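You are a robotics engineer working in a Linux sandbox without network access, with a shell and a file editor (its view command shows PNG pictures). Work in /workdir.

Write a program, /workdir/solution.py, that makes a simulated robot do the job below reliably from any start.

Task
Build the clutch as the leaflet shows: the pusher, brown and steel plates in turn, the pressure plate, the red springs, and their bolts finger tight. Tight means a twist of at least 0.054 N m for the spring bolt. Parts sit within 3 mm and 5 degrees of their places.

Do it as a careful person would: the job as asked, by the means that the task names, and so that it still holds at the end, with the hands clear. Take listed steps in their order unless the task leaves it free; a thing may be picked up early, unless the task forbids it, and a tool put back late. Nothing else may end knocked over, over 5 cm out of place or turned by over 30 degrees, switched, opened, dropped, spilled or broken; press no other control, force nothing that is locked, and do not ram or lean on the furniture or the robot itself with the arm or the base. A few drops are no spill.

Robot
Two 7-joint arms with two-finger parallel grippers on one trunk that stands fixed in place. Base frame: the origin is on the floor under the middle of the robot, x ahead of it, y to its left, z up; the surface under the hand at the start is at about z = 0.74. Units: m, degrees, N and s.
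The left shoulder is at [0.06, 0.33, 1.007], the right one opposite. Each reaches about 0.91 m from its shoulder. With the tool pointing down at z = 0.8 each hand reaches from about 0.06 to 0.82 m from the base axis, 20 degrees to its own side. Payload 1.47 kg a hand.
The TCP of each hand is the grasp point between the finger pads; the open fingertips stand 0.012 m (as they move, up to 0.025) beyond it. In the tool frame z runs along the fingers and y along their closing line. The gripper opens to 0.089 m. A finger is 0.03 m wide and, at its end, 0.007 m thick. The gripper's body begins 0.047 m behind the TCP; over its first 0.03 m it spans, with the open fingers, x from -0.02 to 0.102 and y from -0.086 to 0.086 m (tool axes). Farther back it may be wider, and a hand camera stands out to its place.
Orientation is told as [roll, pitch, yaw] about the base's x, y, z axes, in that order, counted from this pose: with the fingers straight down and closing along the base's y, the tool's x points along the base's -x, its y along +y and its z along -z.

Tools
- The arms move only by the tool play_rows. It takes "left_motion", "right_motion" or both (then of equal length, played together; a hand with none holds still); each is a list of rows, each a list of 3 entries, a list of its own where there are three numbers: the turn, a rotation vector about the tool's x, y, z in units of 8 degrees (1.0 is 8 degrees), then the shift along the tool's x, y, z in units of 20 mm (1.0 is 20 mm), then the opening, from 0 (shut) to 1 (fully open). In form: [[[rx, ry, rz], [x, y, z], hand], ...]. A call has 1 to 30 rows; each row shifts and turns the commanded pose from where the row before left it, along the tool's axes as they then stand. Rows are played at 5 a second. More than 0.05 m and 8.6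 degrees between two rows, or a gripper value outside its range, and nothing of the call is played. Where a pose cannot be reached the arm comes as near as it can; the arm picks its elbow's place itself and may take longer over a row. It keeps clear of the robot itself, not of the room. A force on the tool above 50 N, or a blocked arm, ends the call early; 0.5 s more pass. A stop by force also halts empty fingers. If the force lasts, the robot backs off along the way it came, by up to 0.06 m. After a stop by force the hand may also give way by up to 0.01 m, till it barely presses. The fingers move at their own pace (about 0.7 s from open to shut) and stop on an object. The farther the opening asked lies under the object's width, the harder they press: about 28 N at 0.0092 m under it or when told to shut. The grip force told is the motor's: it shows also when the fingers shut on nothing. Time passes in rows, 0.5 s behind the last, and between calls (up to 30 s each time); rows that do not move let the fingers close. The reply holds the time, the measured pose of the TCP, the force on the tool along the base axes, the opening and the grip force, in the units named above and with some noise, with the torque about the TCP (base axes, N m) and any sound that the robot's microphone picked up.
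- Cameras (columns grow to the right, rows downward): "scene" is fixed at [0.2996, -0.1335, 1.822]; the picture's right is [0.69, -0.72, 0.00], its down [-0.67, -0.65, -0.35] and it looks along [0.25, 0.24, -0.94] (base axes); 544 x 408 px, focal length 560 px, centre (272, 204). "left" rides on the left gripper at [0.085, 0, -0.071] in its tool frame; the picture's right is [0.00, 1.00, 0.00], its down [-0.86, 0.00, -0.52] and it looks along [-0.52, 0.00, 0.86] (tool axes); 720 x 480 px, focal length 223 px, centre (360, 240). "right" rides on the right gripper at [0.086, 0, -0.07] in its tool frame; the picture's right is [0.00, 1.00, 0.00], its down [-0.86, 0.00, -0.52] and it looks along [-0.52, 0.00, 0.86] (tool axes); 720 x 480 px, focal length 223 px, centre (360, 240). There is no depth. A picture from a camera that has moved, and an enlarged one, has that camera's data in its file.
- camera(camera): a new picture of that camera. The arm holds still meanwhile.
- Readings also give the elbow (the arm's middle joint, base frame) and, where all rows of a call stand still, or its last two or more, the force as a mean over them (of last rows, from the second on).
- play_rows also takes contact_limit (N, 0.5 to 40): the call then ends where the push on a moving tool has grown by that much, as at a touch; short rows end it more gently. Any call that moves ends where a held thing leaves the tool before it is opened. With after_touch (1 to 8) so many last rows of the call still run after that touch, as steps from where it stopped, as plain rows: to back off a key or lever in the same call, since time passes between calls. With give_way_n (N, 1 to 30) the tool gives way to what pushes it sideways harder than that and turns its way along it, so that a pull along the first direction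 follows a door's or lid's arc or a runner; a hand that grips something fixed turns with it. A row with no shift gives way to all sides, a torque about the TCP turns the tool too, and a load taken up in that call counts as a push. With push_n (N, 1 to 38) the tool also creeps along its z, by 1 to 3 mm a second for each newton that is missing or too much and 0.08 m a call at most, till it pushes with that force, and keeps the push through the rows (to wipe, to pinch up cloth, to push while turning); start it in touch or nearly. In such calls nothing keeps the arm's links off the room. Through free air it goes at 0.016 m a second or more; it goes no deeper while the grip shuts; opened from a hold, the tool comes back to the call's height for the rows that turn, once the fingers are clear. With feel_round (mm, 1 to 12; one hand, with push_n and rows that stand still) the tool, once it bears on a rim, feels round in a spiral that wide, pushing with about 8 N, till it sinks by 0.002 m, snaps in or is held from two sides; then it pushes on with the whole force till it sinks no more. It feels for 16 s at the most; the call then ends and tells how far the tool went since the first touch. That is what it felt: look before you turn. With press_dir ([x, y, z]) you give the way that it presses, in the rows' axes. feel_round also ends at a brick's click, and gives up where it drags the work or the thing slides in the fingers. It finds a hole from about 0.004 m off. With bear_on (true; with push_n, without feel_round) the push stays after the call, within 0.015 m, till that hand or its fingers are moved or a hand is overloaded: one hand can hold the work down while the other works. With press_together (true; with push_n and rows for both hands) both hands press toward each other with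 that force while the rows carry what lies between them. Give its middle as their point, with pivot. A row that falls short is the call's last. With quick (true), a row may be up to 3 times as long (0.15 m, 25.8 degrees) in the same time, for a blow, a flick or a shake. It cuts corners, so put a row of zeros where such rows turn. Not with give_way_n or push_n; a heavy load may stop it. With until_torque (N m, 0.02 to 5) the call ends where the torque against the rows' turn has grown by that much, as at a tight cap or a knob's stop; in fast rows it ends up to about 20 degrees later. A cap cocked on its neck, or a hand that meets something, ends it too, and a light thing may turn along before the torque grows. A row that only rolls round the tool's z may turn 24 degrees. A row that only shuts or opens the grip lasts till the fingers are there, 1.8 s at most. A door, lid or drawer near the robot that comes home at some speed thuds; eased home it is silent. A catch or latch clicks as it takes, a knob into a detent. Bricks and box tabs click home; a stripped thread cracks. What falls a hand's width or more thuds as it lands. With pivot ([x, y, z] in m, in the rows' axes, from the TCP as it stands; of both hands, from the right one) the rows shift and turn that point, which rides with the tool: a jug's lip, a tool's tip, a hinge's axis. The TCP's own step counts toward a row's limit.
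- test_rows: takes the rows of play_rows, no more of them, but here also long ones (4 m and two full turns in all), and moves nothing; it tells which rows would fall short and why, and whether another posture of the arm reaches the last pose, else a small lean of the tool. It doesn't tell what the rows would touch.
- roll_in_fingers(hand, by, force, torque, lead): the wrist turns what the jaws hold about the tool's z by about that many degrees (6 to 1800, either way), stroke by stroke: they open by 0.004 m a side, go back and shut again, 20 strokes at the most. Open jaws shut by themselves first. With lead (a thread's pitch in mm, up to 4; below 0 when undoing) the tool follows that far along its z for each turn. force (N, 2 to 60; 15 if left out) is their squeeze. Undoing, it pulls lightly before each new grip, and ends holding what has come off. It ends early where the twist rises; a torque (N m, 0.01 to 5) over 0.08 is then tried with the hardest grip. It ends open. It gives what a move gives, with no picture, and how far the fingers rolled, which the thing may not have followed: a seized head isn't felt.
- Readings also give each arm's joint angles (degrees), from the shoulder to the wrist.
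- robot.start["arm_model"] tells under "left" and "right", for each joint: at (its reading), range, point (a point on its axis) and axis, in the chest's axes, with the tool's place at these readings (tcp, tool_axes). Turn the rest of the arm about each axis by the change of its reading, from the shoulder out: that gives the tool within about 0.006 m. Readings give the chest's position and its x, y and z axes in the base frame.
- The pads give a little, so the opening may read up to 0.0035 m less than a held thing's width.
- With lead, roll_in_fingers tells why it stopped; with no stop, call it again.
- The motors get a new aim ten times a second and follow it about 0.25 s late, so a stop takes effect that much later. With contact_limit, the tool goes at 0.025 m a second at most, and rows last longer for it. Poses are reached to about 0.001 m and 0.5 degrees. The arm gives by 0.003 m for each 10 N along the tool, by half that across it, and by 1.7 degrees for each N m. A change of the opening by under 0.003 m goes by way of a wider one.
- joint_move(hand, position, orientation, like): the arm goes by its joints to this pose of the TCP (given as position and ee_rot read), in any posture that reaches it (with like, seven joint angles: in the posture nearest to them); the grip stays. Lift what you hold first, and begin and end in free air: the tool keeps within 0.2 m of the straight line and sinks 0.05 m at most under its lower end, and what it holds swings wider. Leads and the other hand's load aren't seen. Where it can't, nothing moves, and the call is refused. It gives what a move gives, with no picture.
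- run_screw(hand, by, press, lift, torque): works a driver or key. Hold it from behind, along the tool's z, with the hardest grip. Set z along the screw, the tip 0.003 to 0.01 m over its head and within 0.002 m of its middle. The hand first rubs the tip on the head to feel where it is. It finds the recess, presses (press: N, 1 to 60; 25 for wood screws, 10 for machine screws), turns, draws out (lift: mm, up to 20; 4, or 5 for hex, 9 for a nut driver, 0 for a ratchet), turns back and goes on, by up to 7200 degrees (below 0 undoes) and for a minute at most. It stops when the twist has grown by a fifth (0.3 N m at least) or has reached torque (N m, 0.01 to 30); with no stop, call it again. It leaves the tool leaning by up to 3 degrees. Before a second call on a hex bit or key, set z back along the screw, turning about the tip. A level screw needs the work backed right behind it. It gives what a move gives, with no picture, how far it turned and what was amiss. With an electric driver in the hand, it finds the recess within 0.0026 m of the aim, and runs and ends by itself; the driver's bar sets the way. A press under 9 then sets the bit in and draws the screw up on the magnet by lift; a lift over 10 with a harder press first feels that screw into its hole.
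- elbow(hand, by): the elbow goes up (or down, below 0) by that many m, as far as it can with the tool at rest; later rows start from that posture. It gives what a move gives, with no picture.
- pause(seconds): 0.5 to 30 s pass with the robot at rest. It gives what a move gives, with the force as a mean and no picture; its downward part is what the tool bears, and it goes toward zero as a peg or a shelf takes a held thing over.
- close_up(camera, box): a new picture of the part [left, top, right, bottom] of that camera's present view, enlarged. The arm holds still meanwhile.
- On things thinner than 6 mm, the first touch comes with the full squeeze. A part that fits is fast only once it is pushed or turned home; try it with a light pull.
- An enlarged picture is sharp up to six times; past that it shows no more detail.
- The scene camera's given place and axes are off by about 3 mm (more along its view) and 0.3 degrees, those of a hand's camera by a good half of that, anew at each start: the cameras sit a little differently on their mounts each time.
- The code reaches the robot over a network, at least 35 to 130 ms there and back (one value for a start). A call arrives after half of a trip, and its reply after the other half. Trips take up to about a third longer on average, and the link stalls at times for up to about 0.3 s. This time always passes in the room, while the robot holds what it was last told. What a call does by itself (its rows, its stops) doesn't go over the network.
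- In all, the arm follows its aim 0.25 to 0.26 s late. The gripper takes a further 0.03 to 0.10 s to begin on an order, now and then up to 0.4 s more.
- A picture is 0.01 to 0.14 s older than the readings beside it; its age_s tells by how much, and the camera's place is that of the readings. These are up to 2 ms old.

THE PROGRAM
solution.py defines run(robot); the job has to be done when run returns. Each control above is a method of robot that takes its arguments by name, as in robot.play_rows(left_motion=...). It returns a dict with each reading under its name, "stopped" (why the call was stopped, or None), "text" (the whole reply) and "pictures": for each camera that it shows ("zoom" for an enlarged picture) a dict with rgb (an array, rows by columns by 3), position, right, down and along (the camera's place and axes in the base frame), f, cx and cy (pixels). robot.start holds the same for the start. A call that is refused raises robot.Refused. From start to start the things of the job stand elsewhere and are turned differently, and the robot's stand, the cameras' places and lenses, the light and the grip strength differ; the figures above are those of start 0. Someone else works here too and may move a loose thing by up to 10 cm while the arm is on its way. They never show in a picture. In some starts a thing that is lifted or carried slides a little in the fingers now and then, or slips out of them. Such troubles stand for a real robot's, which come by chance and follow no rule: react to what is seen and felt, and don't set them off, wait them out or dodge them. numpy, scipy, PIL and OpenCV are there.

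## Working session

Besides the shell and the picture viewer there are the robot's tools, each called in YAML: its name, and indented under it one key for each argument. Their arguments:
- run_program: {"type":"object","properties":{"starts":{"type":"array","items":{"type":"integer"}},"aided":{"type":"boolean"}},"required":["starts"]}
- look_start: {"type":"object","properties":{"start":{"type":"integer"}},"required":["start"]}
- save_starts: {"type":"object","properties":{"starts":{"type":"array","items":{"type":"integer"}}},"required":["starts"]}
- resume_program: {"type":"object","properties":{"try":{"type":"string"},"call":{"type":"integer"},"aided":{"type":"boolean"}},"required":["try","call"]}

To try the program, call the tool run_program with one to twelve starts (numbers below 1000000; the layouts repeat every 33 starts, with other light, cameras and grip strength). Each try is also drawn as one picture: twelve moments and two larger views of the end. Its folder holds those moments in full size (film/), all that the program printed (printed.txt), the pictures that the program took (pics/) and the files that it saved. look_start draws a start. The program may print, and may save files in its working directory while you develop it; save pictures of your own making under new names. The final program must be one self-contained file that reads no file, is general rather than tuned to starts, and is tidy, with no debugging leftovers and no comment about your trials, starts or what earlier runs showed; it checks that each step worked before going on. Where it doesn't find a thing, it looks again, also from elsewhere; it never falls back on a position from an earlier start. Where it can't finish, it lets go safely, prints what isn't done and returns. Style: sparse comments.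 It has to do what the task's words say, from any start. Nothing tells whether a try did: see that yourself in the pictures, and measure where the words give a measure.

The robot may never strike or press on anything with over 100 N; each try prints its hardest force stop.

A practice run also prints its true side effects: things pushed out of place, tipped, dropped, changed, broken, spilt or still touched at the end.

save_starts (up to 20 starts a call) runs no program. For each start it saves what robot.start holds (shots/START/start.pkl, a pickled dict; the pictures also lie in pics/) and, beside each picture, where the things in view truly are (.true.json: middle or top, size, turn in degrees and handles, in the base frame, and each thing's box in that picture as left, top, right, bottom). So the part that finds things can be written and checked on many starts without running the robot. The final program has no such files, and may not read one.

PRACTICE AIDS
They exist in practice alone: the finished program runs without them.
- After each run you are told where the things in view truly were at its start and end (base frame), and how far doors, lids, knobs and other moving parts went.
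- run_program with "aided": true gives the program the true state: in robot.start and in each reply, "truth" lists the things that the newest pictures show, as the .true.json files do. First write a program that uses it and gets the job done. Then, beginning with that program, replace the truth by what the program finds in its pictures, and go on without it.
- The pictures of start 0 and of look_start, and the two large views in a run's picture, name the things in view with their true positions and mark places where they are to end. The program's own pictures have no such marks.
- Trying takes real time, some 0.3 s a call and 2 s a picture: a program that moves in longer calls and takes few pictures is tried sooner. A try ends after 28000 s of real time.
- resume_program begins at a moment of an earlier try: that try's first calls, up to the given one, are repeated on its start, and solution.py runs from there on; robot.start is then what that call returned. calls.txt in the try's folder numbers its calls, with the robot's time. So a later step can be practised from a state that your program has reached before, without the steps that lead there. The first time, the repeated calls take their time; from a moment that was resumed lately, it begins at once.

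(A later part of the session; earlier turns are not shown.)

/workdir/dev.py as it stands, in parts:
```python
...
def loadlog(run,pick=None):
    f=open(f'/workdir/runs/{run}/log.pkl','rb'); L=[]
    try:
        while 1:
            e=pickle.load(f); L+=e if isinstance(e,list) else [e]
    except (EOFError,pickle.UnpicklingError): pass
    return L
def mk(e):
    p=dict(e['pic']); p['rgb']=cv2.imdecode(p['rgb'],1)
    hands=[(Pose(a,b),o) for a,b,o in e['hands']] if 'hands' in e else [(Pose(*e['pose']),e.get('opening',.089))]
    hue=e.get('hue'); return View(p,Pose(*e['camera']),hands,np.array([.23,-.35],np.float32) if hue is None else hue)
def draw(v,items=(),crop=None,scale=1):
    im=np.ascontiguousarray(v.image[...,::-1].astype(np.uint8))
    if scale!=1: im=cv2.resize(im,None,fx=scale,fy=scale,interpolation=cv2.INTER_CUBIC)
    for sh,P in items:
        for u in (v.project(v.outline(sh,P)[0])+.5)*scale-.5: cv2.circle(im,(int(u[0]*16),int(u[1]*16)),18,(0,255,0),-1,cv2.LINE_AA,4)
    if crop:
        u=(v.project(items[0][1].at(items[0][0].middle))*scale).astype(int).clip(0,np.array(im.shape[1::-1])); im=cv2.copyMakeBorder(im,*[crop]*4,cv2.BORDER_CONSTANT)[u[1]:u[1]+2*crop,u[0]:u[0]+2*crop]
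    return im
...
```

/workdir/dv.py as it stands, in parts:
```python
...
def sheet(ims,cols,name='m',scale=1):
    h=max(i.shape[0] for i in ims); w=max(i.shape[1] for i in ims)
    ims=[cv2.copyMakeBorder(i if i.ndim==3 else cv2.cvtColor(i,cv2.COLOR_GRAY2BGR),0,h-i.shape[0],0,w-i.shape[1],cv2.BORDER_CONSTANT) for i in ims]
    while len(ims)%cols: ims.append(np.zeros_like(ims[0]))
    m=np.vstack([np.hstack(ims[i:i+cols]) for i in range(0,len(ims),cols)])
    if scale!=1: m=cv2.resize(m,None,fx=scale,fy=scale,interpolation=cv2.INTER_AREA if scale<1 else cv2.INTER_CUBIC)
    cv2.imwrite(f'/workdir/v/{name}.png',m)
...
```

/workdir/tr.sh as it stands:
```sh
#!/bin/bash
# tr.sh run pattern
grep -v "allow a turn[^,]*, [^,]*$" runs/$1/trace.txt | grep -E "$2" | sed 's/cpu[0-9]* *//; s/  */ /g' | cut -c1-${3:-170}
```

```bash
cd /workdir; cat src/g_job.py
```

```text
# ---------------------------------------------------------------- finding, fetching and passing parts

class Workshop:
    """Both arms and what they know of the table and of the clutch so far."""

    def __init__(self, robot):
        latest = dict(robot.start)
        self.arms = [Arm(robot, name, latest) for name in ("left", "right")]
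        self.arms[0].other, self.arms[1].other = self.arms[::-1]
        self.table = self.basket = None
        self.stack, self.covered, self.sprung, self.bolted = FIRST_PLATE, False, [], []
        self.surveys = 0

    def nearest_arm(self, place):
        return min(self.arms, key=lambda arm: np.linalg.norm(place - arm.shoulder))

    def overview(self, arm):
        """Views from high above the arm's half of the table, from other places each time."""
        spots = [(0.45, 0.36), (0.7, 0.36), (0.7, 0.08)] if arm.side > 0 else [(0.7, -0.2), (0.45, -0.2), (0.45, 0.08)]
        shift = 0.03 * heading(100 * self.surveys) * (self.surveys > 0)
        R, views = pointing_down(180) @ turn(Y, 10), []
        width, height = arm.lens["rgb"].shape[1::-1]
        for x, y in spots:
            arm.move(Pose(np.array([x, y, TABLE + 0.45]) + shift - R @ arm.camera.p, R))
            views.append(arm.picture((width / 4, 0, 3 * width / 4, height / 2)))
        arm.park()
        arm.table_hue = commonest_hue([view.image for view in views])
        for view in views:
            view.table_hue = arm.table_hue
        return views

    def survey(self):
        for arm in self.arms:
            arm.park()
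        views = [view for arm in self.arms for view in self.overview(arm)]
        self.surveys += 1
        self.table = Survey(views)
        found = self.table.basket
        self.basket = found.rolled(180 * round((self.basket.yaw - found.yaw) / 180)) if self.basket else found

    def calibrate(self, arm):
        """Finds how the camera sits on the hand from views of the basket all round."""
        arm.other.park()
        centre, views = self.basket.at(73 * MM * Z), []
        for yaw, point, lean in ((160, (86, 0, 200), 0), (160, (50, 60, 110), 0), (160, (50, -60, 110), 0),
                                 (160, (0, 0, 110), 30), (250, (40, 0, 110), 0), (70, (40, 0, 110), 0), (70, (110, 0, 120), 0)):
            R = pointing_down(arm.outward(centre) + arm.side * yaw) @ turn(Y, lean)
            arm.move(Pose(centre - R @ point * MM, R))
            views.append(arm.look(centre, 0.05))
        basket, camera = fit(views, HUB, self.basket, (4, 3, 2, 1.2, 0.7, 0.5), (5, 5, 0.1, 0.01, 0.01, 5), arm.camera)
        if support(views, HUB, basket) < 0.5:
            raise Trouble("the basket is not where it was")
        self.basket, arm.camera = basket, camera

    def view_basket(self, arm):
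        """Looks down into the basket and renews its pose."""
        arm.other.park()
        centre, posts, spread = self.basket.at(73 * MM * Z), post_tops(self.bolted), (3, 3, 0.01, 0.01, 0.01, 3)
        R = arm.facing(centre)
        arm.travel(Pose(centre + 0.2 * Z - R @ arm.camera.p, R))
        view = arm.look(centre, 0.075)
        turns = [self.basket.rolled(yaw).R for yaw in range(-20, 21, 2)]
        rough = search([view], BASKET, turns, self.basket.at(BASKET.middle), (15, 15, 0), 1.2 * MM)
        guesses = [self.basket, fit([view], BASKET, rough, (2, 1, 0.6), spread)]
        fits = [fit([view], posts, guess, (1.5, 1, 0.5), spread) for guess in guesses]
        agreement, basket = max(((support([view], posts, pose), pose) for pose in fits), key=lambda option: option[0])
        if agreement < 0.35:
            raise Trouble("the basket cannot be made out")
        self.basket = basket
        return view

    def confirm_basket(self, views):
        if support(views, BASKET, self.basket, 0.8 * MM) < 0.22:
            raise Trouble("the basket is not where it was")

    def relief(self, without=None):
        table, basket = self.table, self.basket
        pegs = BASKET_PEGS + [(0, 0, 57, self.stack)] + [(*POSTS[k], 8.5, SPRING_SEAT + 26) for k in self.sprung]
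        pegs += [(*POSTS[k], r, BOLT_SEAT + top) for k in self.bolted for r, top in ((9.5, 16), (6, 24))]
        things = [(basket, BASE_BLOCKS, pegs)] + [(basket.shifted(self.stack * MM * Z), [], COVER_PEGS)] * self.covered
        things += [(pose, LEAFLET_BLOCKS, []) for pose in table.leaflets] + [(pose, TRAY_BLOCKS, []) for pose in table.trays]
        things += [(pose, RACK_BLOCKS, RACK_PEGS) for pose in table.racks]
        for part in table.loose:
            if part is not without:
                shape = part.shapes[0]
                pegs = COVER_PEGS if shape is COVER else RING_PEGS if shape.period else [(0, 0, 13, 12)]
                things.append((flat(*part.place), [], pegs))
        return Relief(np.array([0.6, basket.p[1]]), things)

    def views_of(self, place, radius, relief):
        """Views of a place from three sides that are well apart and not blocked."""
        arm, options = self.nearest_arm(place), []
        hand = hand_points(arm.opening)
        for sight in 0.375 * heading(np.arange(0, 360, 30)) + 0.927 * Z:
            hidden = relief.risk(place + sight * np.arange(0.008, 0.25, 0.004)[:, None]) > 1
            for R in (arm.facing(place, lean) for lean in (10, 20, 30, 40)):
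                tool = Pose(place + 0.25 * sight - R @ arm.camera.p, R)
                if (sight @ R)[0] < 0.6 and tool.p[0] > 0.25 and arm.effort(tool) < 2 and not relief.risk(tool.at(hand) - 0.01 * Z):
                    options.append((sight, tool, 0.3 if hidden else 1))
                    break
        chosen = max(combinations(options, 3), default=(), key=lambda three: np.prod([weight for *_, weight in three])
                     * np.linalg.norm(np.cross(three[1][0] - three[0][0], three[2][0] - three[0][0])))
        arm.other.park()
        views = []
        for _, tool, _ in chosen:
            arm.move(*([tool] if views else arm.way_to(tool)))
            views.append(arm.look(place, radius))
        return views

    def examine(self, part):
        """Takes a close look at a loose part; tells whether it is there."""
        plate = part.shapes[0].period
        views = self.views_of(part.place, 0.075 if plate else 0.03, self.relief(part))
        if not views:
            return False
        agreement, shape, pose = (recognise_plate(views, part.shapes[0], part.place, part.pose.axis if part.pose else Z)
                                  if plate else recognise_part(views, part.shapes, part.place))
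        if agreement < (0.3 if plate else 0.4):
            return False
        part.shapes, part.place, part.pose = [shape], pose.at(shape.middle), pose
        if plate:
            self.table.trays = [fit(views, TRAY, tray, (2, 1.2, 0.7), (2, 2, 0.01, 0.01, 0.01, 1)) for tray in self.table.trays]
        return True

    def look_for_missing(self, shape):
        """Looks for a part that has fallen onto the basket, else takes up the survey's faint sightings."""
        views = self.views_of(self.basket.at((self.stack + 15) * MM * Z), 0.135 if shape.period else 0.07, self.relief())
        agreement, _, pose = recognise_fallen(views, shape, self.basket, self.stack)
        if agreement > 0.28:
            self.table.loose.insert(0, Loose([shape], pose.at(shape.middle), pose))
        else:
            self.table.loose += [part for part in self.table.faint if shape in part.shapes][:4]

    def plan_grasp(self, part, placing):
        """The best arm and grasp; `placing(arm, load)` is what it then takes to place the part."""
        shape, relief, hands, options = part.shapes[0], self.relief(part), {}, []
        for grasp in grasps(shape, part.pose):
            efforts = [(arm.effort(grasp.tool), arm) for arm in self.arms]
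            if min(effort for effort, _ in efforts) < np.inf:
                if grasp.width not in hands:
                    hands[grasp.width] = hand_points(grasp.width + 2 * FINGER_GAP, grasp.width)
                cost = grasp.cost + relief.risk(grasp.tool.at(hands[grasp.width]))
                options += [(cost + effort, arm, grasp) for effort, arm in efforts if cost + effort < np.inf]
        best, failed = [], []
        for cost, arm, grasp in sorted(options, key=lambda option: option[0]):
            if len(best) < 40 or cost < best[-1][0]:
                load = load_of(shape, grasp.tool.inverse() @ part.pose, grasp.width, grasp.end)
                onward = placing(arm, load) if grasp.end else np.inf
                best.append((cost + min(onward, 10), arm, replace(grasp, end=grasp.end if onward < 10 else 0)))
                best = sorted(best, key=lambda option: option[0])[:40]
        for _, arm, grasp in best:
            if all(other is not arm or np.linalg.norm(R - grasp.tool.R) > 0.3 for other, R in failed):
                arm.other.park()
                if arm.would_reach(grasp.tool):
                    return arm, grasp
                failed.append((arm, grasp.tool.R))
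        return None

    def pick_up(self, part, arm, grasp):
        shape, tool = part.shapes[0], grasp.tool
        arm.opening = grasp.width + 2 * FINGER_GAP
        arm.travel(tool.backed(0.032))
        view = arm.look(part.place, shape.radius + 0.01)
        seen = fit([view], shape, part.pose, (1, 0.6), (0.7, 0.7, 0.5, 1, 1, 1))
        if support([view], shape, seen) < 0.2:
            raise Trouble(f"the {shape.name} is no longer where it was")
        if arm.slide(tool, tool.axis, 6 * MM) > 1.5 * MM:
            arm.withdraw(-tool.axis, 0.02)
            raise Trouble(f"the fingers met something beside the {shape.name}")
        arm.settle(tool, 0.6 * MM, 3)
        if shape.period and 0 < part.pose.local(tool.at(TIP * Z))[2] < 2 * MM:
            arm.play([flat(0, 0, 0)] * 4, push_n=3)
        arm.take(shape, part.pose, grasp.width, grasp.end)
        self.table.loose.remove(part)
        arm.withdraw(part.pose.axis if part.pose.tilt < 15 else Z, 0.02)

    def drag(self, part):
        """Draws a small part that offers no hold into the open, with the shut fingertips on its top."""
        relief, hand, options = self.relief(part), hand_points(0), []
        body = part.pose.at(part.shapes[0].edges[:, 0])
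        top = body[body[:, 2] > body[:, 2].max() - 0.7 * MM].mean(0)
        around_it = np.concatenate([circle(r, 0, 36)[:, 0] for r in (8, 13, 18, 23)]) * MM + part.place
        for way in heading(np.arange(0, 360, 20)):
            blocked = sum(min(9, relief.risk(body + (ahead * way + 3 * Z) * MM)) for ahead in (7, 14))
            crowded = 30 * np.mean(relief.ground(around_it + 14 * MM * way)[:, 2] > part.place[2] - 4 * MM)
            for arm, yaw, offset in product(self.arms, range(0, 360, 45), (0, 5, 10)):
                R = pointing_down(bearing(way) + yaw)
                tool = Pose(top + offset * MM * way + TIP * Z, R)
                cost = blocked + crowded + arm.effort(tool) + offset / 5 + 2 * abs(R[:, 1] @ way)
                if cost < np.inf and (offset < 7 or yaw % 180 == 0):
                    options.append((cost + relief.risk(np.r_[tool.at(hand), tool.at(hand) + 0.02 * way]), arm, tool, way))
        cost, arm, tool, way = min(options, key=lambda option: option[0], default=(np.inf,) * 4)
        if cost == np.inf:
            raise Trouble(f"the {part.shapes[0].name} cannot be reached")
        arm.other.park()
        arm.opening = 0
        arm.travel(tool.backed(0.012))
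        arm.slide(tool.backed(-1.5 * MM), -Z, 3 * MM, limit=2)
        arm.play([flat(0, 0, 0)] * 2 + [Pose(tool.R.T @ way * 3 * MM, np.eye(3))] * 7, push_n=2.5)
        arm.withdraw(Z, 0.015)
        part.place = part.place + 14 * MM * way

    def fetch(self, shape, placing, left):
        """Picks up a part and returns the arm that holds it; with fewer than `left` in sight, one is missing."""
        holdless = []
        for _ in range(16):
            parts = [part for part in self.table.loose if shape in part.shapes]
            if len(parts) < left:
                left = 0
                self.look_for_missing(shape)
            elif part := next((part for part in parts if part not in holdless), None):
                if not self.examine(part):
                    self.table.loose.remove(part)
                elif shape in part.shapes and (plan := self.plan_grasp(part, placing)):
                    arm, grasp = plan
                    self.pick_up(part, arm, grasp)
                    if grasp.end:
                        return arm
                    self.put_down(arm)
                elif shape in part.shapes:
                    holdless.append(part)
            elif holdless and not shape.period:
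                self.drag(holdless.pop())
            else:
                break
        raise Trouble(f"no {shape.name} could be found and reached")

    def measure_load(self, arm, views):
        """Finds how a part now lies in the fingers."""
        load, shape, tool = arm.load, arm.load.shape, arm.pose
        guesses = [tool @ load.pose]
        if shape.period:
            spread, reaches, pads = (3, 3, 3, 4, 4, 4), (3, 2, 1.2, 0.7, 0.4), tool.at((TIP - 6 * MM) * Z)
            if support(views, shape, fit(views, shape, guesses[0], reaches, spread)) < 0.5:
                guesses += [nudged(guesses[0], np.r_[-slid * MM * Z, tool.R @ np.radians([droop, pitch, 0])], pads)
                            for slid, droop, pitch in product((0, 6), range(-24, 25, 8), (-8, 0, 8))]
        else:
            spread, reaches = (3, 0.7, 3, 0.2, 5, 0.01), (2, 1.2, 0.7, 0.4)
            turns = [tool.R @ turn(Y, pitch) @ load.pose.R for pitch in range(-30, 31, 5)]
            guesses.append(search(views, shape, turns, guesses[0].at(shape.middle), (8, 8, 8)))
        poses = [fit(views, shape, guess, reaches, spread) for guess in guesses]
        agreement, best = max((support(views, shape, pose) - 0.05 * (k > 0), k) for k, pose in enumerate(poses))
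        if agreement < 0.25:
            raise Trouble(f"the {shape.name} cannot be made out in the fingers")
        load.pose = tool.inverse() @ poses[best]

    def plan_meeting(self, giver, reach):
        """Poses for both hands in which the other one, at `reach` from the free end, can take a part over."""
        taker, load, options = giver.other, giver.load, []
        place = np.array([0.46, self.basket.p[1] - np.copysign(0.14, self.basket.p[1]), TABLE + 0.25])
        face = end_face(load.shape, load.pose, -load.end)
        for lean in (90, 70, 50):
            R = turn(X, -taker.side * lean) @ pointing_down(180)
            taking = Pose(place - R @ (TIP * Z), R)
            for roll in range(0, 360, 15):
                giving = taking @ (face.rolled(roll) @ reach).inverse()
                if giving.tilt > 85 and np.linalg.norm(giving.at(giver.camera.p) - taking.at(taker.camera.p)) > 0.12:
                    options.append((giver.effort(giving) + taker.effort(taking), giving, taking))
        for effort, giving, taking in sorted(options, key=lambda option: option[0])[:12]:
            if effort < np.inf and giver.would_reach(giving):
                return giving, taking
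        raise Trouble("the hands cannot meet")

    def hand_over(self, giver):
        """Passes a small part to the other hand, which takes it squarely by its free end."""
        taker, shape = giver.other, giver.load.shape
        end, width, _, depth = next(grip for grip in shape.grips if grip[0] != giver.load.end)
        taker.park()
        giving, taking = self.plan_meeting(giver, end_grasp(depth))
        giver.travel(giving)
        taker.opening = width * MM + 2 * FINGER_GAP
        taker.move(taking.backed(0.12), taking.backed(0.035))
        middle = (giver.pose @ giver.load.pose).at(shape.middle)
        self.measure_load(giver, [arm.look(middle, 0.025) for arm in self.arms])

        part = giver.pose @ giver.load.pose
        face = end_face(shape, part, end)
        gap = min(face.local(giver.pose.at([(x, 0, TIP) for x in (-15 * MM, 15 * MM)]))[:, 2] / -MM)
        aim = face @ end_grasp(min(depth, gap - 2.5))
        taking = Pose(aim.p, swing(taking.axis, aim.axis) @ taking.R)
        taker.settle(taking.backed((depth + 4) * MM), 0.8 * MM)
        if taker.slide(taking, taking.axis) > 1.5 * MM:
            taker.withdraw(-taking.axis, 0.03)
            raise Trouble("the hands did not meet")
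        taker.settle(taking)
        taker.take(shape, part, width * MM, end)
        giver.release(2 * FINGER_GAP)
        giver.withdraw(-giver.pose.axis, 0.02)
        giver.move(giver.pose.backed(0.08))
        giver.park()
        return taker

    def free_spot(self, arm):
        """A tool pose that has the load just over a free place on a tray or on the table, and that place."""
        load, relief, options = arm.load, self.relief(), []
        if load.shape.period:
            spots = [tray.at(np.array([x, y, 20]) * MM) for tray in self.table.trays for x, y in product((-70, 70), repeat=2)]
            room, yaws = 60, range(-90, 91, 30)
        else:
            spots = relief.ground(np.array(list(product(np.arange(0.37, 0.66, 0.02), self.basket.p[1] + np.arange(-0.3, 0.31, 0.02)))))
            spots, room, yaws = spots[spots[:, 2] < TABLE + 0.01], 34, (0,)
        area = np.concatenate([circle(r, 4, 36)[:, 0] for r in range(room, 0, -6)]) * MM
        hand = hand_points(load.width + 2 * FINGER_GAP)
        for spot, yaw in product(spots, yaws):
            R = turn(Z, yaw) @ arm.facing(spot)
            if load.shape.period:
                level = rotvec_of(swing(R @ load.pose.axis, Z))
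                R = spin(level * min(1, 0.7 / (np.linalg.norm(level) + 1e-9))) @ R
            middle, lowest = R @ load.pose.at(load.shape.middle), (np.r_[load.body, hand] @ R[2]).min()
            tool = Pose(spot - [middle[0], middle[1], lowest - 1.5 * MM], R)
            cost = arm.effort(tool) + min(8, relief.risk(spot + area)) + relief.risk(tool.at(hand) + 2 * MM * Z)
            options.append((cost + 2 * np.linalg.norm(tool.p - arm.pose.p), tool, spot))
        cost, tool, spot = min(options, key=lambda option: option[0], default=(np.inf, None, None))
        if cost == np.inf:
            raise Trouble(f"there is no room for the {load.shape.name}")
        return tool, spot

    def put_down(self, arm):
        shape, (tool, spot) = arm.load.shape, self.free_spot(arm)
        arm.other.park()
        arm.travel(tool.shifted(0.04 * Z))
        arm.slide(tool, -Z, 6 * MM, limit=3)
        arm.release(2 * FINGER_GAP)
        arm.withdraw(-tool.axis, 0.03)
        self.table.loose.insert(0, Loose([shape], spot + (3 if shape.period else 10) * MM * Z))

    def clear_hands(self):
        """Leaves both hands empty and parked, as far as that goes."""
        for arm in sorted(self.arms, key=lambda arm: arm.load is not None):
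            for _ in range(2):
                try:
                    if arm.load:
                        self.put_down(arm)
                    arm.opening = min(max(arm.opening, arm.width + 2 * FINGER_GAP), FULLY_OPEN)
                    arm.park()
                    break
                except Trouble as trouble:
                    print(f"While clearing the {arm.name} hand: {trouble}")
```

```bash
cd /workdir; cat src/h_job.py; cat dev.py dv.py
```

```text
# ---------------------------------------------------------------- the job

class Clutch:
    """The steps of the leaflet. After a mishap, a step is told how many parts of its kind are `left`."""

    def __init__(self, robot):
        self.shop = Workshop(robot)

    def seat(self, height, post=None):
        return self.shop.basket.at(np.array([*(POSTS[post] if post is not None else (0, 0)), height]) * MM)

    def seating(self, arm, load, place):
        """The effort and the easiest tool pose that has a load upright at a place, clear of the posts and in line with them."""
        shape, held, basket = load.shape, load.pose, self.shop.basket
        yaws = basket.yaw + np.arange(0, 360, 90)
        if shape.period:
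            turned = [bearing(pointing_down(yaw + 45 * (shape is COVER)) @ held.R[:, 0]) for yaw in yaws]
            yaws = [yaw + wrap(basket.yaw - yaw, shape.period) for yaw in turned]
        else:
            yaws = yaws + 12 if shape is PUSHER else range(0, 360, 15)
        tools = [flat(*place, yaw) @ held.inverse() for yaw in yaws] if can_place(load) else []
        return min(((arm.effort(tool), tool) for tool in tools), key=lambda option: option[0], default=(np.inf, None))

    def placing(self, place, arm, load):
        """The effort to bring a load to a place, passing it from hand to hand if need be."""
        shape, effort = load.shape, self.seating(arm, load, place)[0]
        if effort < np.inf or shape.period:
            return effort
        _, width, _, depth = shape.grips[0]
        square = load_of(shape, (end_face(shape, flat(0, 0, 0), 1) @ end_grasp(depth)).inverse(), width * MM, 1)
        if load.end < 0 or shape is SPRING:
            return 3 + self.seating(arm.other, square, place)[0]
        return 6 + self.seating(arm, square, place)[0]

    def plate_tool(self, arm, height):
        effort, tool = self.seating(arm, arm.load, self.seat(height))
        if effort == np.inf:
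            raise Trouble(f"the {arm.load.shape.name} has turned in the fingers")
        return tool

    def check_plate(self, arm):
        view = arm.look((arm.pose @ arm.load.pose).p, 0.075)
        self.shop.measure_load(arm, [view])
        return view

    def insert_plate(self, shape, left):
        shop = self.shop
        arm = shop.fetch(shape, partial(self.placing, self.seat(POST_TOP)), left)
        self.check_plate(arm)
        for _ in range(3):
            arm.travel(self.plate_tool(arm, POST_TOP + 45))
            view = self.check_plate(arm)
            shop.confirm_basket([view, arm.look(self.seat(40), 0.11)])
            hover = self.plate_tool(arm, POST_TOP + 10)
            fingertips = hover.at([(x, 0, TIP) for x in (-15 * MM, 15 * MM)])[:, 2].min()
            low = hover.shifted(Z * (self.seat(90 if shape is COVER else WALL_TOP + 1)[2] - fingertips))
            arm.settle(hover, 0.6 * MM)
            if arm.slide(low, -Z, 6 * MM) < 3 * MM:
                arm.settle(Pose(np.r_[low.p[:2], arm.pose.p[2]], low.R), tries=4)
                arm.release(4 * MM)
                arm.withdraw(Z, 0.035)
                return arm
            arm.withdraw(Z, hover.p[2] - arm.pose.p[2])
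        raise Trouble(f"the {shape.name} does not go into the basket")

    def plate_is_seated(self, arm, shape):
        view = self.shop.view_basket(arm)
        seat = Pose(self.seat(self.shop.stack), self.shop.basket.R)
        plate = fit([view], shape, seat, (1.5, 1, 0.5), (1, 1, 3, 1, 1, 2))
        brown = view.share("brown", seat.at(circle(49.5, 3, 90)[:, 0] * MM))
        return (support([view], shape, plate) > 0.3 and abs(plate.p[2] - seat.p[2]) < 2.5 * MM and plate.tilt < 2.5
                and (brown > 0.3) == (shape is BROWN))

    def bring_watcher(self, arm, hover, place):
        """Carries a load up to the basket and has the idle hand look on from the side; returns all who look."""
        watcher, aside = arm.other, 0.13 * unit((arm.pose.p - hover.p) * [1, 1, 0])
        arm.move(*arm.way_to(hover.shifted(aside + 0.02 * Z)))
        if aside[1] * watcher.side > 0:
            place = place + aside[1] * Y
        for yaw in (0, 25, -25, 50, -50):
            R = pointing_down(watcher.side * 90 + yaw) @ turn(Y, 50)
            tool = Pose(place + 0.21 * heading(watcher.side * 90 + yaw) + 0.12 * Z - R @ watcher.camera.p, R)
            if watcher.effort(tool) < np.inf and watcher.would_reach(tool):
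                watcher.travel(tool)
                return [arm, watcher]
        return [arm]

    def insert_part(self, shape, left, post, enough, aim):
        """Lowers a small part to the height `aim`, or at least to `enough`, and lets it go."""
        shop, place, lookers = self.shop, self.seat(POST_TOP + 16, post), []
        arm = shop.fetch(shape, partial(self.placing, place), left)
        for _ in range(8):
            load = arm.load
            effort, hover = self.seating(arm, load, place)
            if effort == np.inf:
                arm, lookers = shop.hand_over(arm), []
                continue
            lookers = lookers or self.bring_watcher(arm, hover, place)
            arm.move(hover)
            shop.measure_load(arm, [looker.look(place + 0.008 * Z, 0.03) for looker in lookers])
            if not can_place(load):
                continue
            shop.confirm_basket([lookers[-1].look(self.seat(40), 0.11)])
            R = swing((hover @ load.pose).axis, Z) @ hover.R
            above, low = (Pose(self.seat(height, post) - R @ load.pose.p, R) for height in (POST_TOP + 3, aim))
            arm.settle(above, 0.3 * MM)
            if arm.slide(low, -Z, 4 * MM) < (enough - aim) * MM:
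                if shape is PUSHER:
                    arm.settle(Pose(np.r_[low.p[:2], arm.pose.p[2]], low.R), 0.5 * MM, 3)
                arm.release(2.5 * MM if shape is PUSHER else 6 * MM)
                arm.withdraw(Z, 0.035 if shape is PUSHER else 0.02)
                return arm
            arm.withdraw(Z, above.p[2] - arm.pose.p[2] + 0.01)
        raise Trouble(f"the {shape.name} does not go into its place")

    def pusher_is_seated(self, arm):
        view = self.shop.view_basket(arm)
        seat = flat(*self.seat(PUSHER_SEAT))
        pusher = fit([view], PUSHER, seat, (1, 0.5), (0.5, 0.5, 2, 0.01, 0.01, 0.01))
        return (support([view], PUSHER, pusher) > max(0.3, support([view], BORE, self.shop.basket) + 0.15)
                and np.linalg.norm(pusher.p - seat.p) < 4 * MM)

    def spring_is_seated(self, arm, post):
        view = self.shop.view_basket(arm)
        return view.share("red", self.seat(SPRING_SEAT + 26, post) + circle(7.1, 0, 36)[:, 0] * MM) > 0.4

    def bolt_height(self, arm, post, R):
        """How far the bolt in a post stands over its seat, in mm; None if there is none."""
        arm.opening = 11.2 * MM + 2 * FINGER_GAP
        arm.travel(Pose(self.seat(POST_TOP + 40, post) + TIP * Z, R))
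        view, found = arm.look(self.seat(POST_TOP + 6, post), 0.025), []
        for height in np.arange(0, 12, 2):
            bolt = fit([view], BOLT, flat(*self.seat(BOLT_SEAT + height, post)), (1.2, 0.7, 0.4), (0.15, 0.15, 2, 0.5, 0.5, 0.01))
            found.append((support([view], BOLT, bolt), (bolt.p[2] - self.seat(BOLT_SEAT)[2]) / MM))
        agreement, height = max(found)
        return height if agreement > 0.25 else None

    def tighten(self, post):
        """Runs a bolt in with the fingers; tells whether there was one."""
        arm = self.shop.nearest_arm(self.seat(POST_TOP, post))
        arm.other.park()
        R, stops = arm.facing(self.seat(POST_TOP, post)), 0
        for _ in range(9):
            height = self.bolt_height(arm, post, R)
            if height is None:
                return False
            if stops >= 2 and height < 1:
                return True
            tool = Pose(self.seat(BOLT_SEAT + height + 17, post) + TIP * Z, R)
            arm.settle(tool.shifted(10 * MM * Z), 0.8 * MM)
            arm.slide(tool, -Z)
            arm.settle(Pose(np.r_[tool.p[:2], arm.pose.p[2]], R))
            reply = arm.call("roll_in_fingers", hand=arm.name, by=1800, lead=1.0, torque=0.12, force=15)
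            stops = stops + 1 if reply["stopped"] and "twist" in reply["stopped"] else 0
            arm.opening = arm.width
            arm.withdraw(Z, 0.012)
        raise Trouble("the bolt does not get tight")

    @property
    def near_arm(self):
        return self.shop.nearest_arm(self.seat(0))

    def prepare(self, _):
        for arm in self.shop.arms:
            self.shop.calibrate(arm)
        self.shop.survey()
        self.shop.view_basket(self.near_arm)

    def pusher(self, left):
        if not (left and self.pusher_is_seated(self.near_arm)):
            if not self.pusher_is_seated(self.insert_part(PUSHER, left, None, SHAFT_TOP + 4, SHAFT_TOP + 1)):
                raise Trouble("the pusher does not sit in the shaft")

    def plate(self, shape, left):
        if not (left and self.plate_is_seated(self.near_arm, shape)):
            if not self.plate_is_seated(self.insert_plate(shape, left), shape):
                raise Trouble(f"the {shape.name} does not lie flat in the basket")
        self.shop.stack += {BROWN: 3, STEEL: 2, COVER: 0}[shape]
        self.shop.covered = shape is COVER

    def spring(self, post, left):
        if not (left and self.spring_is_seated(self.near_arm, post)):
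            if not self.spring_is_seated(self.insert_part(SPRING, left, post, POST_TOP - 5, POST_TOP - 11), post):
                raise Trouble("the spring does not stand on its post")
        self.shop.sprung.append(post)

    def bolt(self, post, left):
        self.shop.view_basket(self.near_arm)
        if not (left and self.tighten(post)):
            self.insert_part(BOLT, left, post, POST_TOP - 2.5, POST_TOP - 7)
            if not self.tighten(post):
                raise Trouble("the bolt does not stand in its post")
        self.shop.bolted.append(post)

    def steps(self):
        """The kind of part and the action of each step."""
        return ([("survey", self.prepare), (PUSHER.name, self.pusher)]
                + [(shape.name, partial(self.plate, shape)) for shape in [BROWN, STEEL] * 3 + [BROWN, COVER]]
                + [(SPRING.name, partial(self.spring, post)) for post in range(4)]
                + [(BOLT.name, partial(self.bolt, post)) for post in (0, 2, 1, 3)])

    def attempt(self, name, step, left):
        """Does a step, looking over the table afresh after each mishap."""
        for tried in range(7):
            try:
                if tried or self.shop.table is None:
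                    self.shop.survey()
                step(left if tried else 0)
                return True
            except Trouble as trouble:
                print(f"Trouble with the {name}: {trouble}")
                self.shop.clear_hands()
        return False


def run(robot):
    clutch = Clutch(robot)
    steps = clutch.steps()
    while steps and clutch.attempt(*steps[0], sum(name == steps[0][0] for name, _ in steps)):
        steps.pop(0)
    clutch.shop.clear_hands()
    print("Not done: " + ", ".join(name for name, _ in steps) if steps else "The clutch is built.")
from lib import *
from dv import sheet
import time,pickle
def loadlog(run,pick=None):
    f=open(f'/workdir/runs/{run}/log.pkl','rb'); L=[]
    try:
        while 1:
            e=pickle.load(f); L+=e if isinstance(e,list) else [e]
    except (EOFError,pickle.UnpicklingError): pass
    return L
def mk(e):
    p=dict(e['pic']); p['rgb']=cv2.imdecode(p['rgb'],1)
    hands=[(Pose(a,b),o) for a,b,o in e['hands']] if 'hands' in e else [(Pose(*e['pose']),e.get('opening',.089))]
    hue=e.get('hue'); return View(p,Pose(*e['camera']),hands,np.array([.23,-.35],np.float32) if hue is None else hue)
def draw(v,items=(),crop=None,scale=1):
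    im=np.ascontiguousarray(v.image[...,::-1].astype(np.uint8))
    if scale!=1: im=cv2.resize(im,None,fx=scale,fy=scale,interpolation=cv2.INTER_CUBIC)
    for sh,P in items:
        for u in (v.project(v.outline(sh,P)[0])+.5)*scale-.5: cv2.circle(im,(int(u[0]*16),int(u[1]*16)),18,(0,255,0),-1,cv2.LINE_AA,4)
    if crop:
        u=(v.project(items[0][1].at(items[0][0].middle))*scale).astype(int).clip(0,np.array(im.shape[1::-1])); im=cv2.copyMakeBorder(im,*[crop]*4,cv2.BORDER_CONSTANT)[u[1]:u[1]+2*crop,u[0]:u[0]+2*crop]
    return im
def ps(P): return f"{(P.p*1e3).round(1)} yaw {P.yaw:.1f} tilt {P.tilt:.1f}"
def survey_views(run):
    L=[e for e in loadlog(run) if e['tag']=='survey'][:6]; V=[mk(e) for e in L]
    for h in ('left','right'):
        hue=commonest_hue([v.image for v,e in zip(V,L) if e['hand']==h])
        for v,e in zip(V,L):
            if e['hand']==h: v.table_hue=hue
    return V
import pickle, numpy as np, cv2
def load(run): return {e['tag']:e for e in pickle.load(open(f'/workdir/runs/{run}/log.pkl','rb'))}
def bgr(p): return np.ascontiguousarray(p['rgb'][...,::-1])
def sheet(ims,cols,name='m',scale=1):
    h=max(i.shape[0] for i in ims); w=max(i.shape[1] for i in ims)
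    ims=[cv2.copyMakeBorder(i if i.ndim==3 else cv2.cvtColor(i,cv2.COLOR_GRAY2BGR),0,h-i.shape[0],0,w-i.shape[1],cv2.BORDER_CONSTANT) for i in ims]
    while len(ims)%cols: ims.append(np.zeros_like(ims[0]))
    m=np.vstack([np.hstack(ims[i:i+cols]) for i in range(0,len(ims),cols)])
    if scale!=1: m=cv2.resize(m,None,fx=scale,fy=scale,interpolation=cv2.INTER_AREA if scale<1 else cv2.INTER_CUBIC)
    cv2.imwrite(f'/workdir/v/{name}.png',m)
def proj(p,X):
    d=np.asarray(X,float)-p['position']; z=d@p['along']
    return np.stack([p['cx']+p['f']*(d@p['right'])/z,p['cy']+p['f']*(d@p['down'])/z],-1)
def ortho(p,c,half,res):
    g=np.arange(-half,half,res)+res/2
    X=np.stack([c[0]-g[:,None]+0*g[None],c[1]-g[None]+0*g[:,None],np.full((len(g),len(g)),c[2])],-1)
    uv=(proj(p,X)-0.5).astype(np.float32)
    return cv2.remap(bgr(p),uv[...,0],uv[...,1],cv2.INTER_CUBIC)
def loadlog(run):
    L=pickle.load(open(f'/workdir/runs/{run}/log.pkl','rb'))
    for e in L: e['pic']['rgb']=cv2.imdecode(e['pic']['rgb'],1)
    return L
```

```bash
cd /workdir; for s in 199 204 212 219; do echo == $s; ./tr.sh 029_start$s '=====|plate_is_seated|share|^.* ! ' 190 | sed -n '/pressure/,$p' | head -14; done; echo; ./tr.sh 029_start200 '.' 200 | sed -n '/===== bolt/,$p' | head -70
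```

```text
== 199
 772.1 c469 ===== pressure plate 1 rss167
 823.9 c508 > plate_is_seated right pressure plate
 826.4 c510 share v111 brown M -> 0 
 826.4 c510 sup plate_is_seated (v111) pressure plate [517.9 54. 797.9] y97.8 t0.9 0.48
 826.4 c510 plate_is_seated right pressure plate -> False 
 856.8 c527 > plate_is_seated left pressure plate
 877.2 c529 share v118 brown M -> 0 
 877.2 c529 sup plate_is_seated (v118) pressure plate [517.6 53.4 798. ] y98.0 t0.7 0.45
 877.2 c529 plate_is_seated left pressure plate -> False 
 922.8 c541 ! insert_plate no pressure plate could be found and reached
 960.6 c559 > plate_is_seated left pressure plate
 982.8 c561 share v131 brown M -> 0 
 982.8 c561 sup plate_is_seated (v131) pressure plate [517.6 53.5 797.8] y98.0 t0.7 0.44
 982.8 c561 plate_is_seated left pressure plate -> False 
== 204
 807.3 c480 ===== pressure plate 1 rss169
 859.8 c520 > plate_is_seated right pressure plate
 862.2 c522 share v120 brown M -> 0 
 862.2 c522 sup plate_is_seated (v120) pressure plate [415.3 11.3 797.7] y8.7 t0.9 0.47
 862.2 c522 plate_is_seated right pressure plate -> False 
 892.0 c539 > plate_is_seated left pressure plate
 912.1 c541 share v127 brown M -> 0 
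 912.1 c541 sup plate_is_seated (v127) pressure plate [415.1 10.6 798.4] y8.4 t1.3 0.42
 912.1 c541 plate_is_seated left pressure plate -> False 
 957.3 c553 ! insert_plate no pressure plate could be found and reached
 994.1 c571 > plate_is_seated left pressure plate
 1016.9 c573 share v140 brown M -> 0 
 1016.9 c573 sup plate_is_seated (v140) pressure plate [415. 10.7 798.2] y8.1 t1.6 0.45
 1016.9 c573 plate_is_seated left pressure plate -> False 
== 212
 730.6 c467 ===== pressure plate 1 rss169
 777.7 c504 > plate_is_seated right pressure plate
 780.1 c506 share v116 brown M -> 0 
 780.1 c506 sup plate_is_seated (v116) pressure plate [528.1 61.1 795.4] y90.3 t0.1 0.57
 780.1 c506 plate_is_seated right pressure plate -> False 
 809.5 c523 > plate_is_seated left pressure plate
 830.2 c525 share v123 brown M -> 0 
 830.2 c525 sup plate_is_seated (v123) pressure plate [528. 60.8 798.4] y91.1 t0.9 0.37
 830.2 c525 plate_is_seated left pressure plate -> False 
 838.0 c531 ! insert_plate no pressure plate could be found and reached
 897.4 c548 > plate_is_seated left pressure plate
 920.5 c550 share v133 brown M -> 0 
 920.5 c550 sup plate_is_seated (v133) pressure plate [528. 60.6 798.4] y91.3 t0.9 0.40
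 920.5 c550 plate_is_seated left pressure plate -> False 
== 219
 1277.8 c802 ===== pressure plate 1 rss171
 1328.0 c840 > plate_is_seated right pressure plate
 1330.3 c842 share v171 brown M -> 0 
 1330.3 c842 sup plate_is_seated (v171) pressure plate [520.4 -66.9 798.1] y-0.0 t0.6 0.42
 1330.3 c842 plate_is_seated right pressure plate -> False 
 1359.4 c859 > plate_is_seated right pressure plate
 1376.8 c861 share v178 brown M -> 0 
 1376.8 c861 sup plate_is_seated (v178) pressure plate [520.3 -66.6 798.2] y0.1 t0.4 0.45
 1376.8 c861 plate_is_seated right pressure plate -> False 
 1384.7 c867 ! insert_plate no pressure plate could be found and reached
 1446.2 c885 > plate_is_seated right pressure plate
 1462.8 c887 share v188 brown M -> 0 
 1462.8 c887 sup plate_is_seated (v188) pressure plate [520.5 -66.7 798.2] y0.1 t0.7 0.45
 1462.8 c887 plate_is_seated right pressure plate -> False 

 1406.4 c882 ===== bolt 4 rss171
 1406.4 c882 > view_basket left
 1408.8 c884 view_basket left -> v196 [485.1 114.1 740. ] y96.6 t0.0
 1408.8 c884 > insert_part bolt 0 0 93.5 89
 1408.8 c884 > examine ['bolt', 'pusher']@[582. 36. 755.]
 1417.4 c890 recognise_part (v197, v198, v199) (bolt, pusher) [0.582 0.036 0.755] -> (0.6269, bolt, [596.7 39.9 755.5] y-148.3 t118.2) 
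 1417.4 c890 examine ['bolt']@[587. 37. 750.] -> True 
 1435.5 c892 jump left [ 360.1 400. 1077.1] y-10.0 t180.0 -> None [-12.5, -33.2, -0.5, 129.0, -0.3, 84.2, -22.8]
 1435.5 c893 plan_grasp ['bolt']@[587. 37. 750.] -> (right, G(end-1 [597.1 42.4 776.9] y12.6 t169.6 c1.7)) 
 1435.5 c893 > pick_up ['bolt']@[587. 37. 750.] right G(end-1 [597.1 42.4 776.9] y12.6 t169.6 c1.7)
 1441.5 c895 sup pick_up (v200) bolt [596.8 39.6 755.4] y-148.3 t118.2 0.78
 1448.3 c903 take right bolt [596.7 39.9 755.5] y-148.3 t118.2 0.0058 -1 -> None w5.0
 1450.2 c905 pick_up ['bolt']@[587. 37. 750.] right G(end-1 [597.1 42.4 776.9] y12.6 t169.6 c1.7) -> None 
 1450.2 c905 > hand_over right
 1450.2 c906 plan_meeting right [ 0. 0. 18.5] y180.0 t180.0 -> ([464.7 -58. 985.7] y-100.1 t118.2, [ 460. -6.6 1006.2] y-0.0 t130.0) 
 1460.0 c910 measure_load right (v201, v202) -> None [-3.9 -0. 20.9] y0.0 t69.0 sup 0.79
 1469.1 c920 take left bolt [458. -37.6 979.4] y112.7 t50.6 0.0112 1 -> None w10.0
 1470.3 c921 release right 0.007 -> None tool [462.8 -57.4 985.7] y-100.0 t118.0 w12.8
 1479.6 c926 jump right [ 360.1 -400. 1077.1] y10.0 t180.0 -> None [-12.4, -33.3, -0.4, 129.0, -0.3, 84.2, -22.7]
 1479.6 c926 hand_over right -> left 
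 1487.6 c929 bring_watcher left [464.9 130. 893. ] y-30.0 t179.8 [0.465 0.13 0.852] -> (left, right) 
 1490.4 c932 measure_load left (v203, v204) -> None [-1.1 0. 42.1] y180.0 t179.4 sup 0.57
 1490.4 c933 sup confirm_basket (v205) basket [485.1 114.1 740. ] y96.6 t0.0 0.57
 1500.2 c944 stop left stopped in row 1 (left hand): the force on the tool changed by as much as was asked; the commanded pose now li [-0.8, 0.1, 0.5]
 1500.2 c944 short left 4.8 [465.9 129.6 875.9] y-29.9 t179.7
 1503.3 c949 measure_load left (v206, v207) -> None [-2.2 0. 42.9] y180.0 t178.3 sup 0.72
 1503.3 c950 sup confirm_basket (v208) basket [485.1 114.1 740. ] y96.6 t0.0 0.58
 1507.7 c954 stop left stopped in row 1 (left hand): the force on the tool changed by as much as was asked; the commanded pose now li [0.5, -0.1, 0.2]
 1507.7 c954 short left 5.2 [466.3 129.5 877.2] y-29.8 t178.6
 1510.8 c959 measure_load left (v209, v210) -> None [-2.7 -0. 43.5] y180.0 t178.1 sup 0.73
 1510.8 c960 sup confirm_basket (v211) basket [485.1 114.1 740. ] y96.6 t0.0 0.56
 1517.6 c967 stop left stopped in row 1 (left hand): the force on the tool changed by as much as was asked; the commanded pose now li [0.1, -0.6, 0.5]
 1517.6 c967 short left 4.7 [466.5 129.1 877.3] y-29.8 t178.1
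 1520.8 c972 measure_load left (v212, v213) -> None [-2.9 -0. 43.7] y-180.0 t178.2 sup 0.74
 1520.8 c973 sup confirm_basket (v214) basket [485.1 114.1 740. ] y96.6 t0.0 0.54
 1525.2 c977 stop left stopped in row 1 (left hand): the force on the tool changed by as much as was asked; the commanded pose now li [0.8, 0.0, 0.2]
 1525.2 c977 short left 4.6 [466.6 128.9 877.3] y-29.8 t178.1
 1528.4 c982 measure_load left (v215, v216) -> None [-3.1 -0.1 43.9] y180.0 t178.2 sup 0.73
 1528.4 c983 sup confirm_basket (v217) basket [485.1 114.1 740. ] y96.6 t0.0 0.55
 1532.1 c986 stop left stopped in row 1 (left hand): the force on the tool changed by as much as was asked; the commanded pose now li [0.1, 0.0, -0.4]
 1532.1 c986 short left 4.7 [467.3 129.1 877.6] y-30.3 t178.1
 1535.2 c991 measure_load left (v218, v219) -> None [-2. -0.3 43.7] y180.0 t179.3 sup 0.53
 1535.2 c992 sup confirm_basket (v220) basket [485.1 114.1 740. ] y96.6 t0.0 0.57
 1541.8 c999 stop left stopped in row 1 (left hand): the force on the tool changed by as much as was asked; the commanded pose now li [0.0, 0.2, -0.2]
 1541.8 c999 short left 4.8 [467. 127.6 877.5] y-30.3 t179.5
 1545.0 c1004 measure_load left (v221, v222) -> None [-2.9 -0.2 43.8] y180.0 t178.5 sup 0.71
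 1545.0 c1005 sup confirm_basket (v223) basket [485.1 114.1 740. ] y96.6 t0.0 0.57
 1550.1 c1010 stop left stopped in row 1 (left hand): the force on the tool changed by as much as was asked; the commanded pose now li [-0.3, -1.3, 0.2]
 1550.1 c1010 short left 4.5 [466.7 129.1 877.3] y-30.0 t178.4
 1551.4 c1011 release left 0.006 -> None tool [466.6 129.1 877.3] y-30.0 t178.4 w16.8
 1553.3 c1013 insert_part bolt 0 0 93.5 89 -> left 
 1553.3 c1013 > tighten 0
 1558.5 c1015 jump right [ 360.1 -400. 1077.1] y10.0 t180.0 -> None [-11.3, -33.3, -1.4, 129.0, -0.7, 84.2, -22.3]
 1560.6 c1017 bolt_height left 0 M -> 0.713 
 1566.1 c1021 stop left the jaws are shut, and hold nothing [-0.1, 0.3, -0.2]
 1566.1 c1021 note left roll_in_fingers {'fingers rolled': '0.0', 'strokes': '0'}
 1569.5 c1024 bolt_height left 0 M -> -0.03876 
 1576.5 c1030 stop left the jaws are shut, and hold nothing [0.0, -0.5, 0.5]
 1576.5 c1030 note left roll_in_fingers {'fingers rolled': '0.0', 'strokes': '0'}
 1579.9 c1033 bolt_height left 0 M -> 0.7045 
 1588.3 c1041 stop left the jaws are shut, and hold nothing [-0.7, 0.5, -0.2]
 1588.3 c1041 note left roll_in_fingers {'fingers rolled': '0.0', 'strokes': '0'}
 1591.7 c1044 bolt_height left 0 M -> 1.188 
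 1602.6 c1055 stop left the jaws are shut, and hold nothing [0.0, 0.0, -0.4]
 1602.6 c1055 note left roll_in_fingers {'fingers rolled': '0.0', 'strokes': '0'}
 1606.0 c1058 bolt_height left 0 M -> 1.29 
 1615.3 c1067 stop left the jaws are shut, and hold nothing [0.0, -0.5, -0.3]
 1615.3 c1067 note left roll_in_fingers {'fingers rolled': '0.0', 'strokes': '0'}
 1618.7 c1070 bolt_height left 0 M -> 1.399 
 1625.7 c1076 stop left the jaws are shut, and hold nothing [-0.1, -0.4, 0.5]
```

```bash
cd /workdir; cat > a1.py <<'E'
from dev import *
L=loadlog('029_start200')
ims=[]
for n in (196,203,204,221,222,224,225,226):
    v=mk(L[n]); print(n,L[n]['tag'],v.image.shape); ims.append(cv2.resize(draw(v),(600,400)))
sheet(ims,3)
for n in (196,224,225):
    print(n,[ (t['name'],np.round(np.array(t.get('middle',t.get('top')))*1e3,1).tolist(), t.get('size')) for t in L[n]['truth'] if np.hypot(t.get('middle',t.get('top'))[0]-.485,t.get('middle',t.get('top'))[1]-.114)<.06])
E
python3 a1.py
```

```text
196 view_basket (480, 720, 3)
203 hand_over (480, 720, 3)
204 hand_over (480, 720, 3)
221 hand_over (480, 720, 3)
222 hand_over (480, 720, 3)
224 tighten (480, 720, 3)
225 tighten (480, 720, 3)
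226 tighten (480, 720, 3)Traceback (most recent call last):
  File "/workdir/a1.py", line 8, in <module>
    print(n,[ (t['name'],np.round(np.array(t.get('middle',t.get('top')))*1e3,1).tolist(), t.get('size')) for t in L[n]['truth'] if np.hypot(t.get('middle',t.get('top'))[0]-.485,t.get('middle',t.get('top'))[1]-.114)<.06])
                                                                                                                                            ~~~~~~~~~~~~~~~~~~~~~~~~~~~~^^^
TypeError: 'NoneType' object is not subscriptable
```

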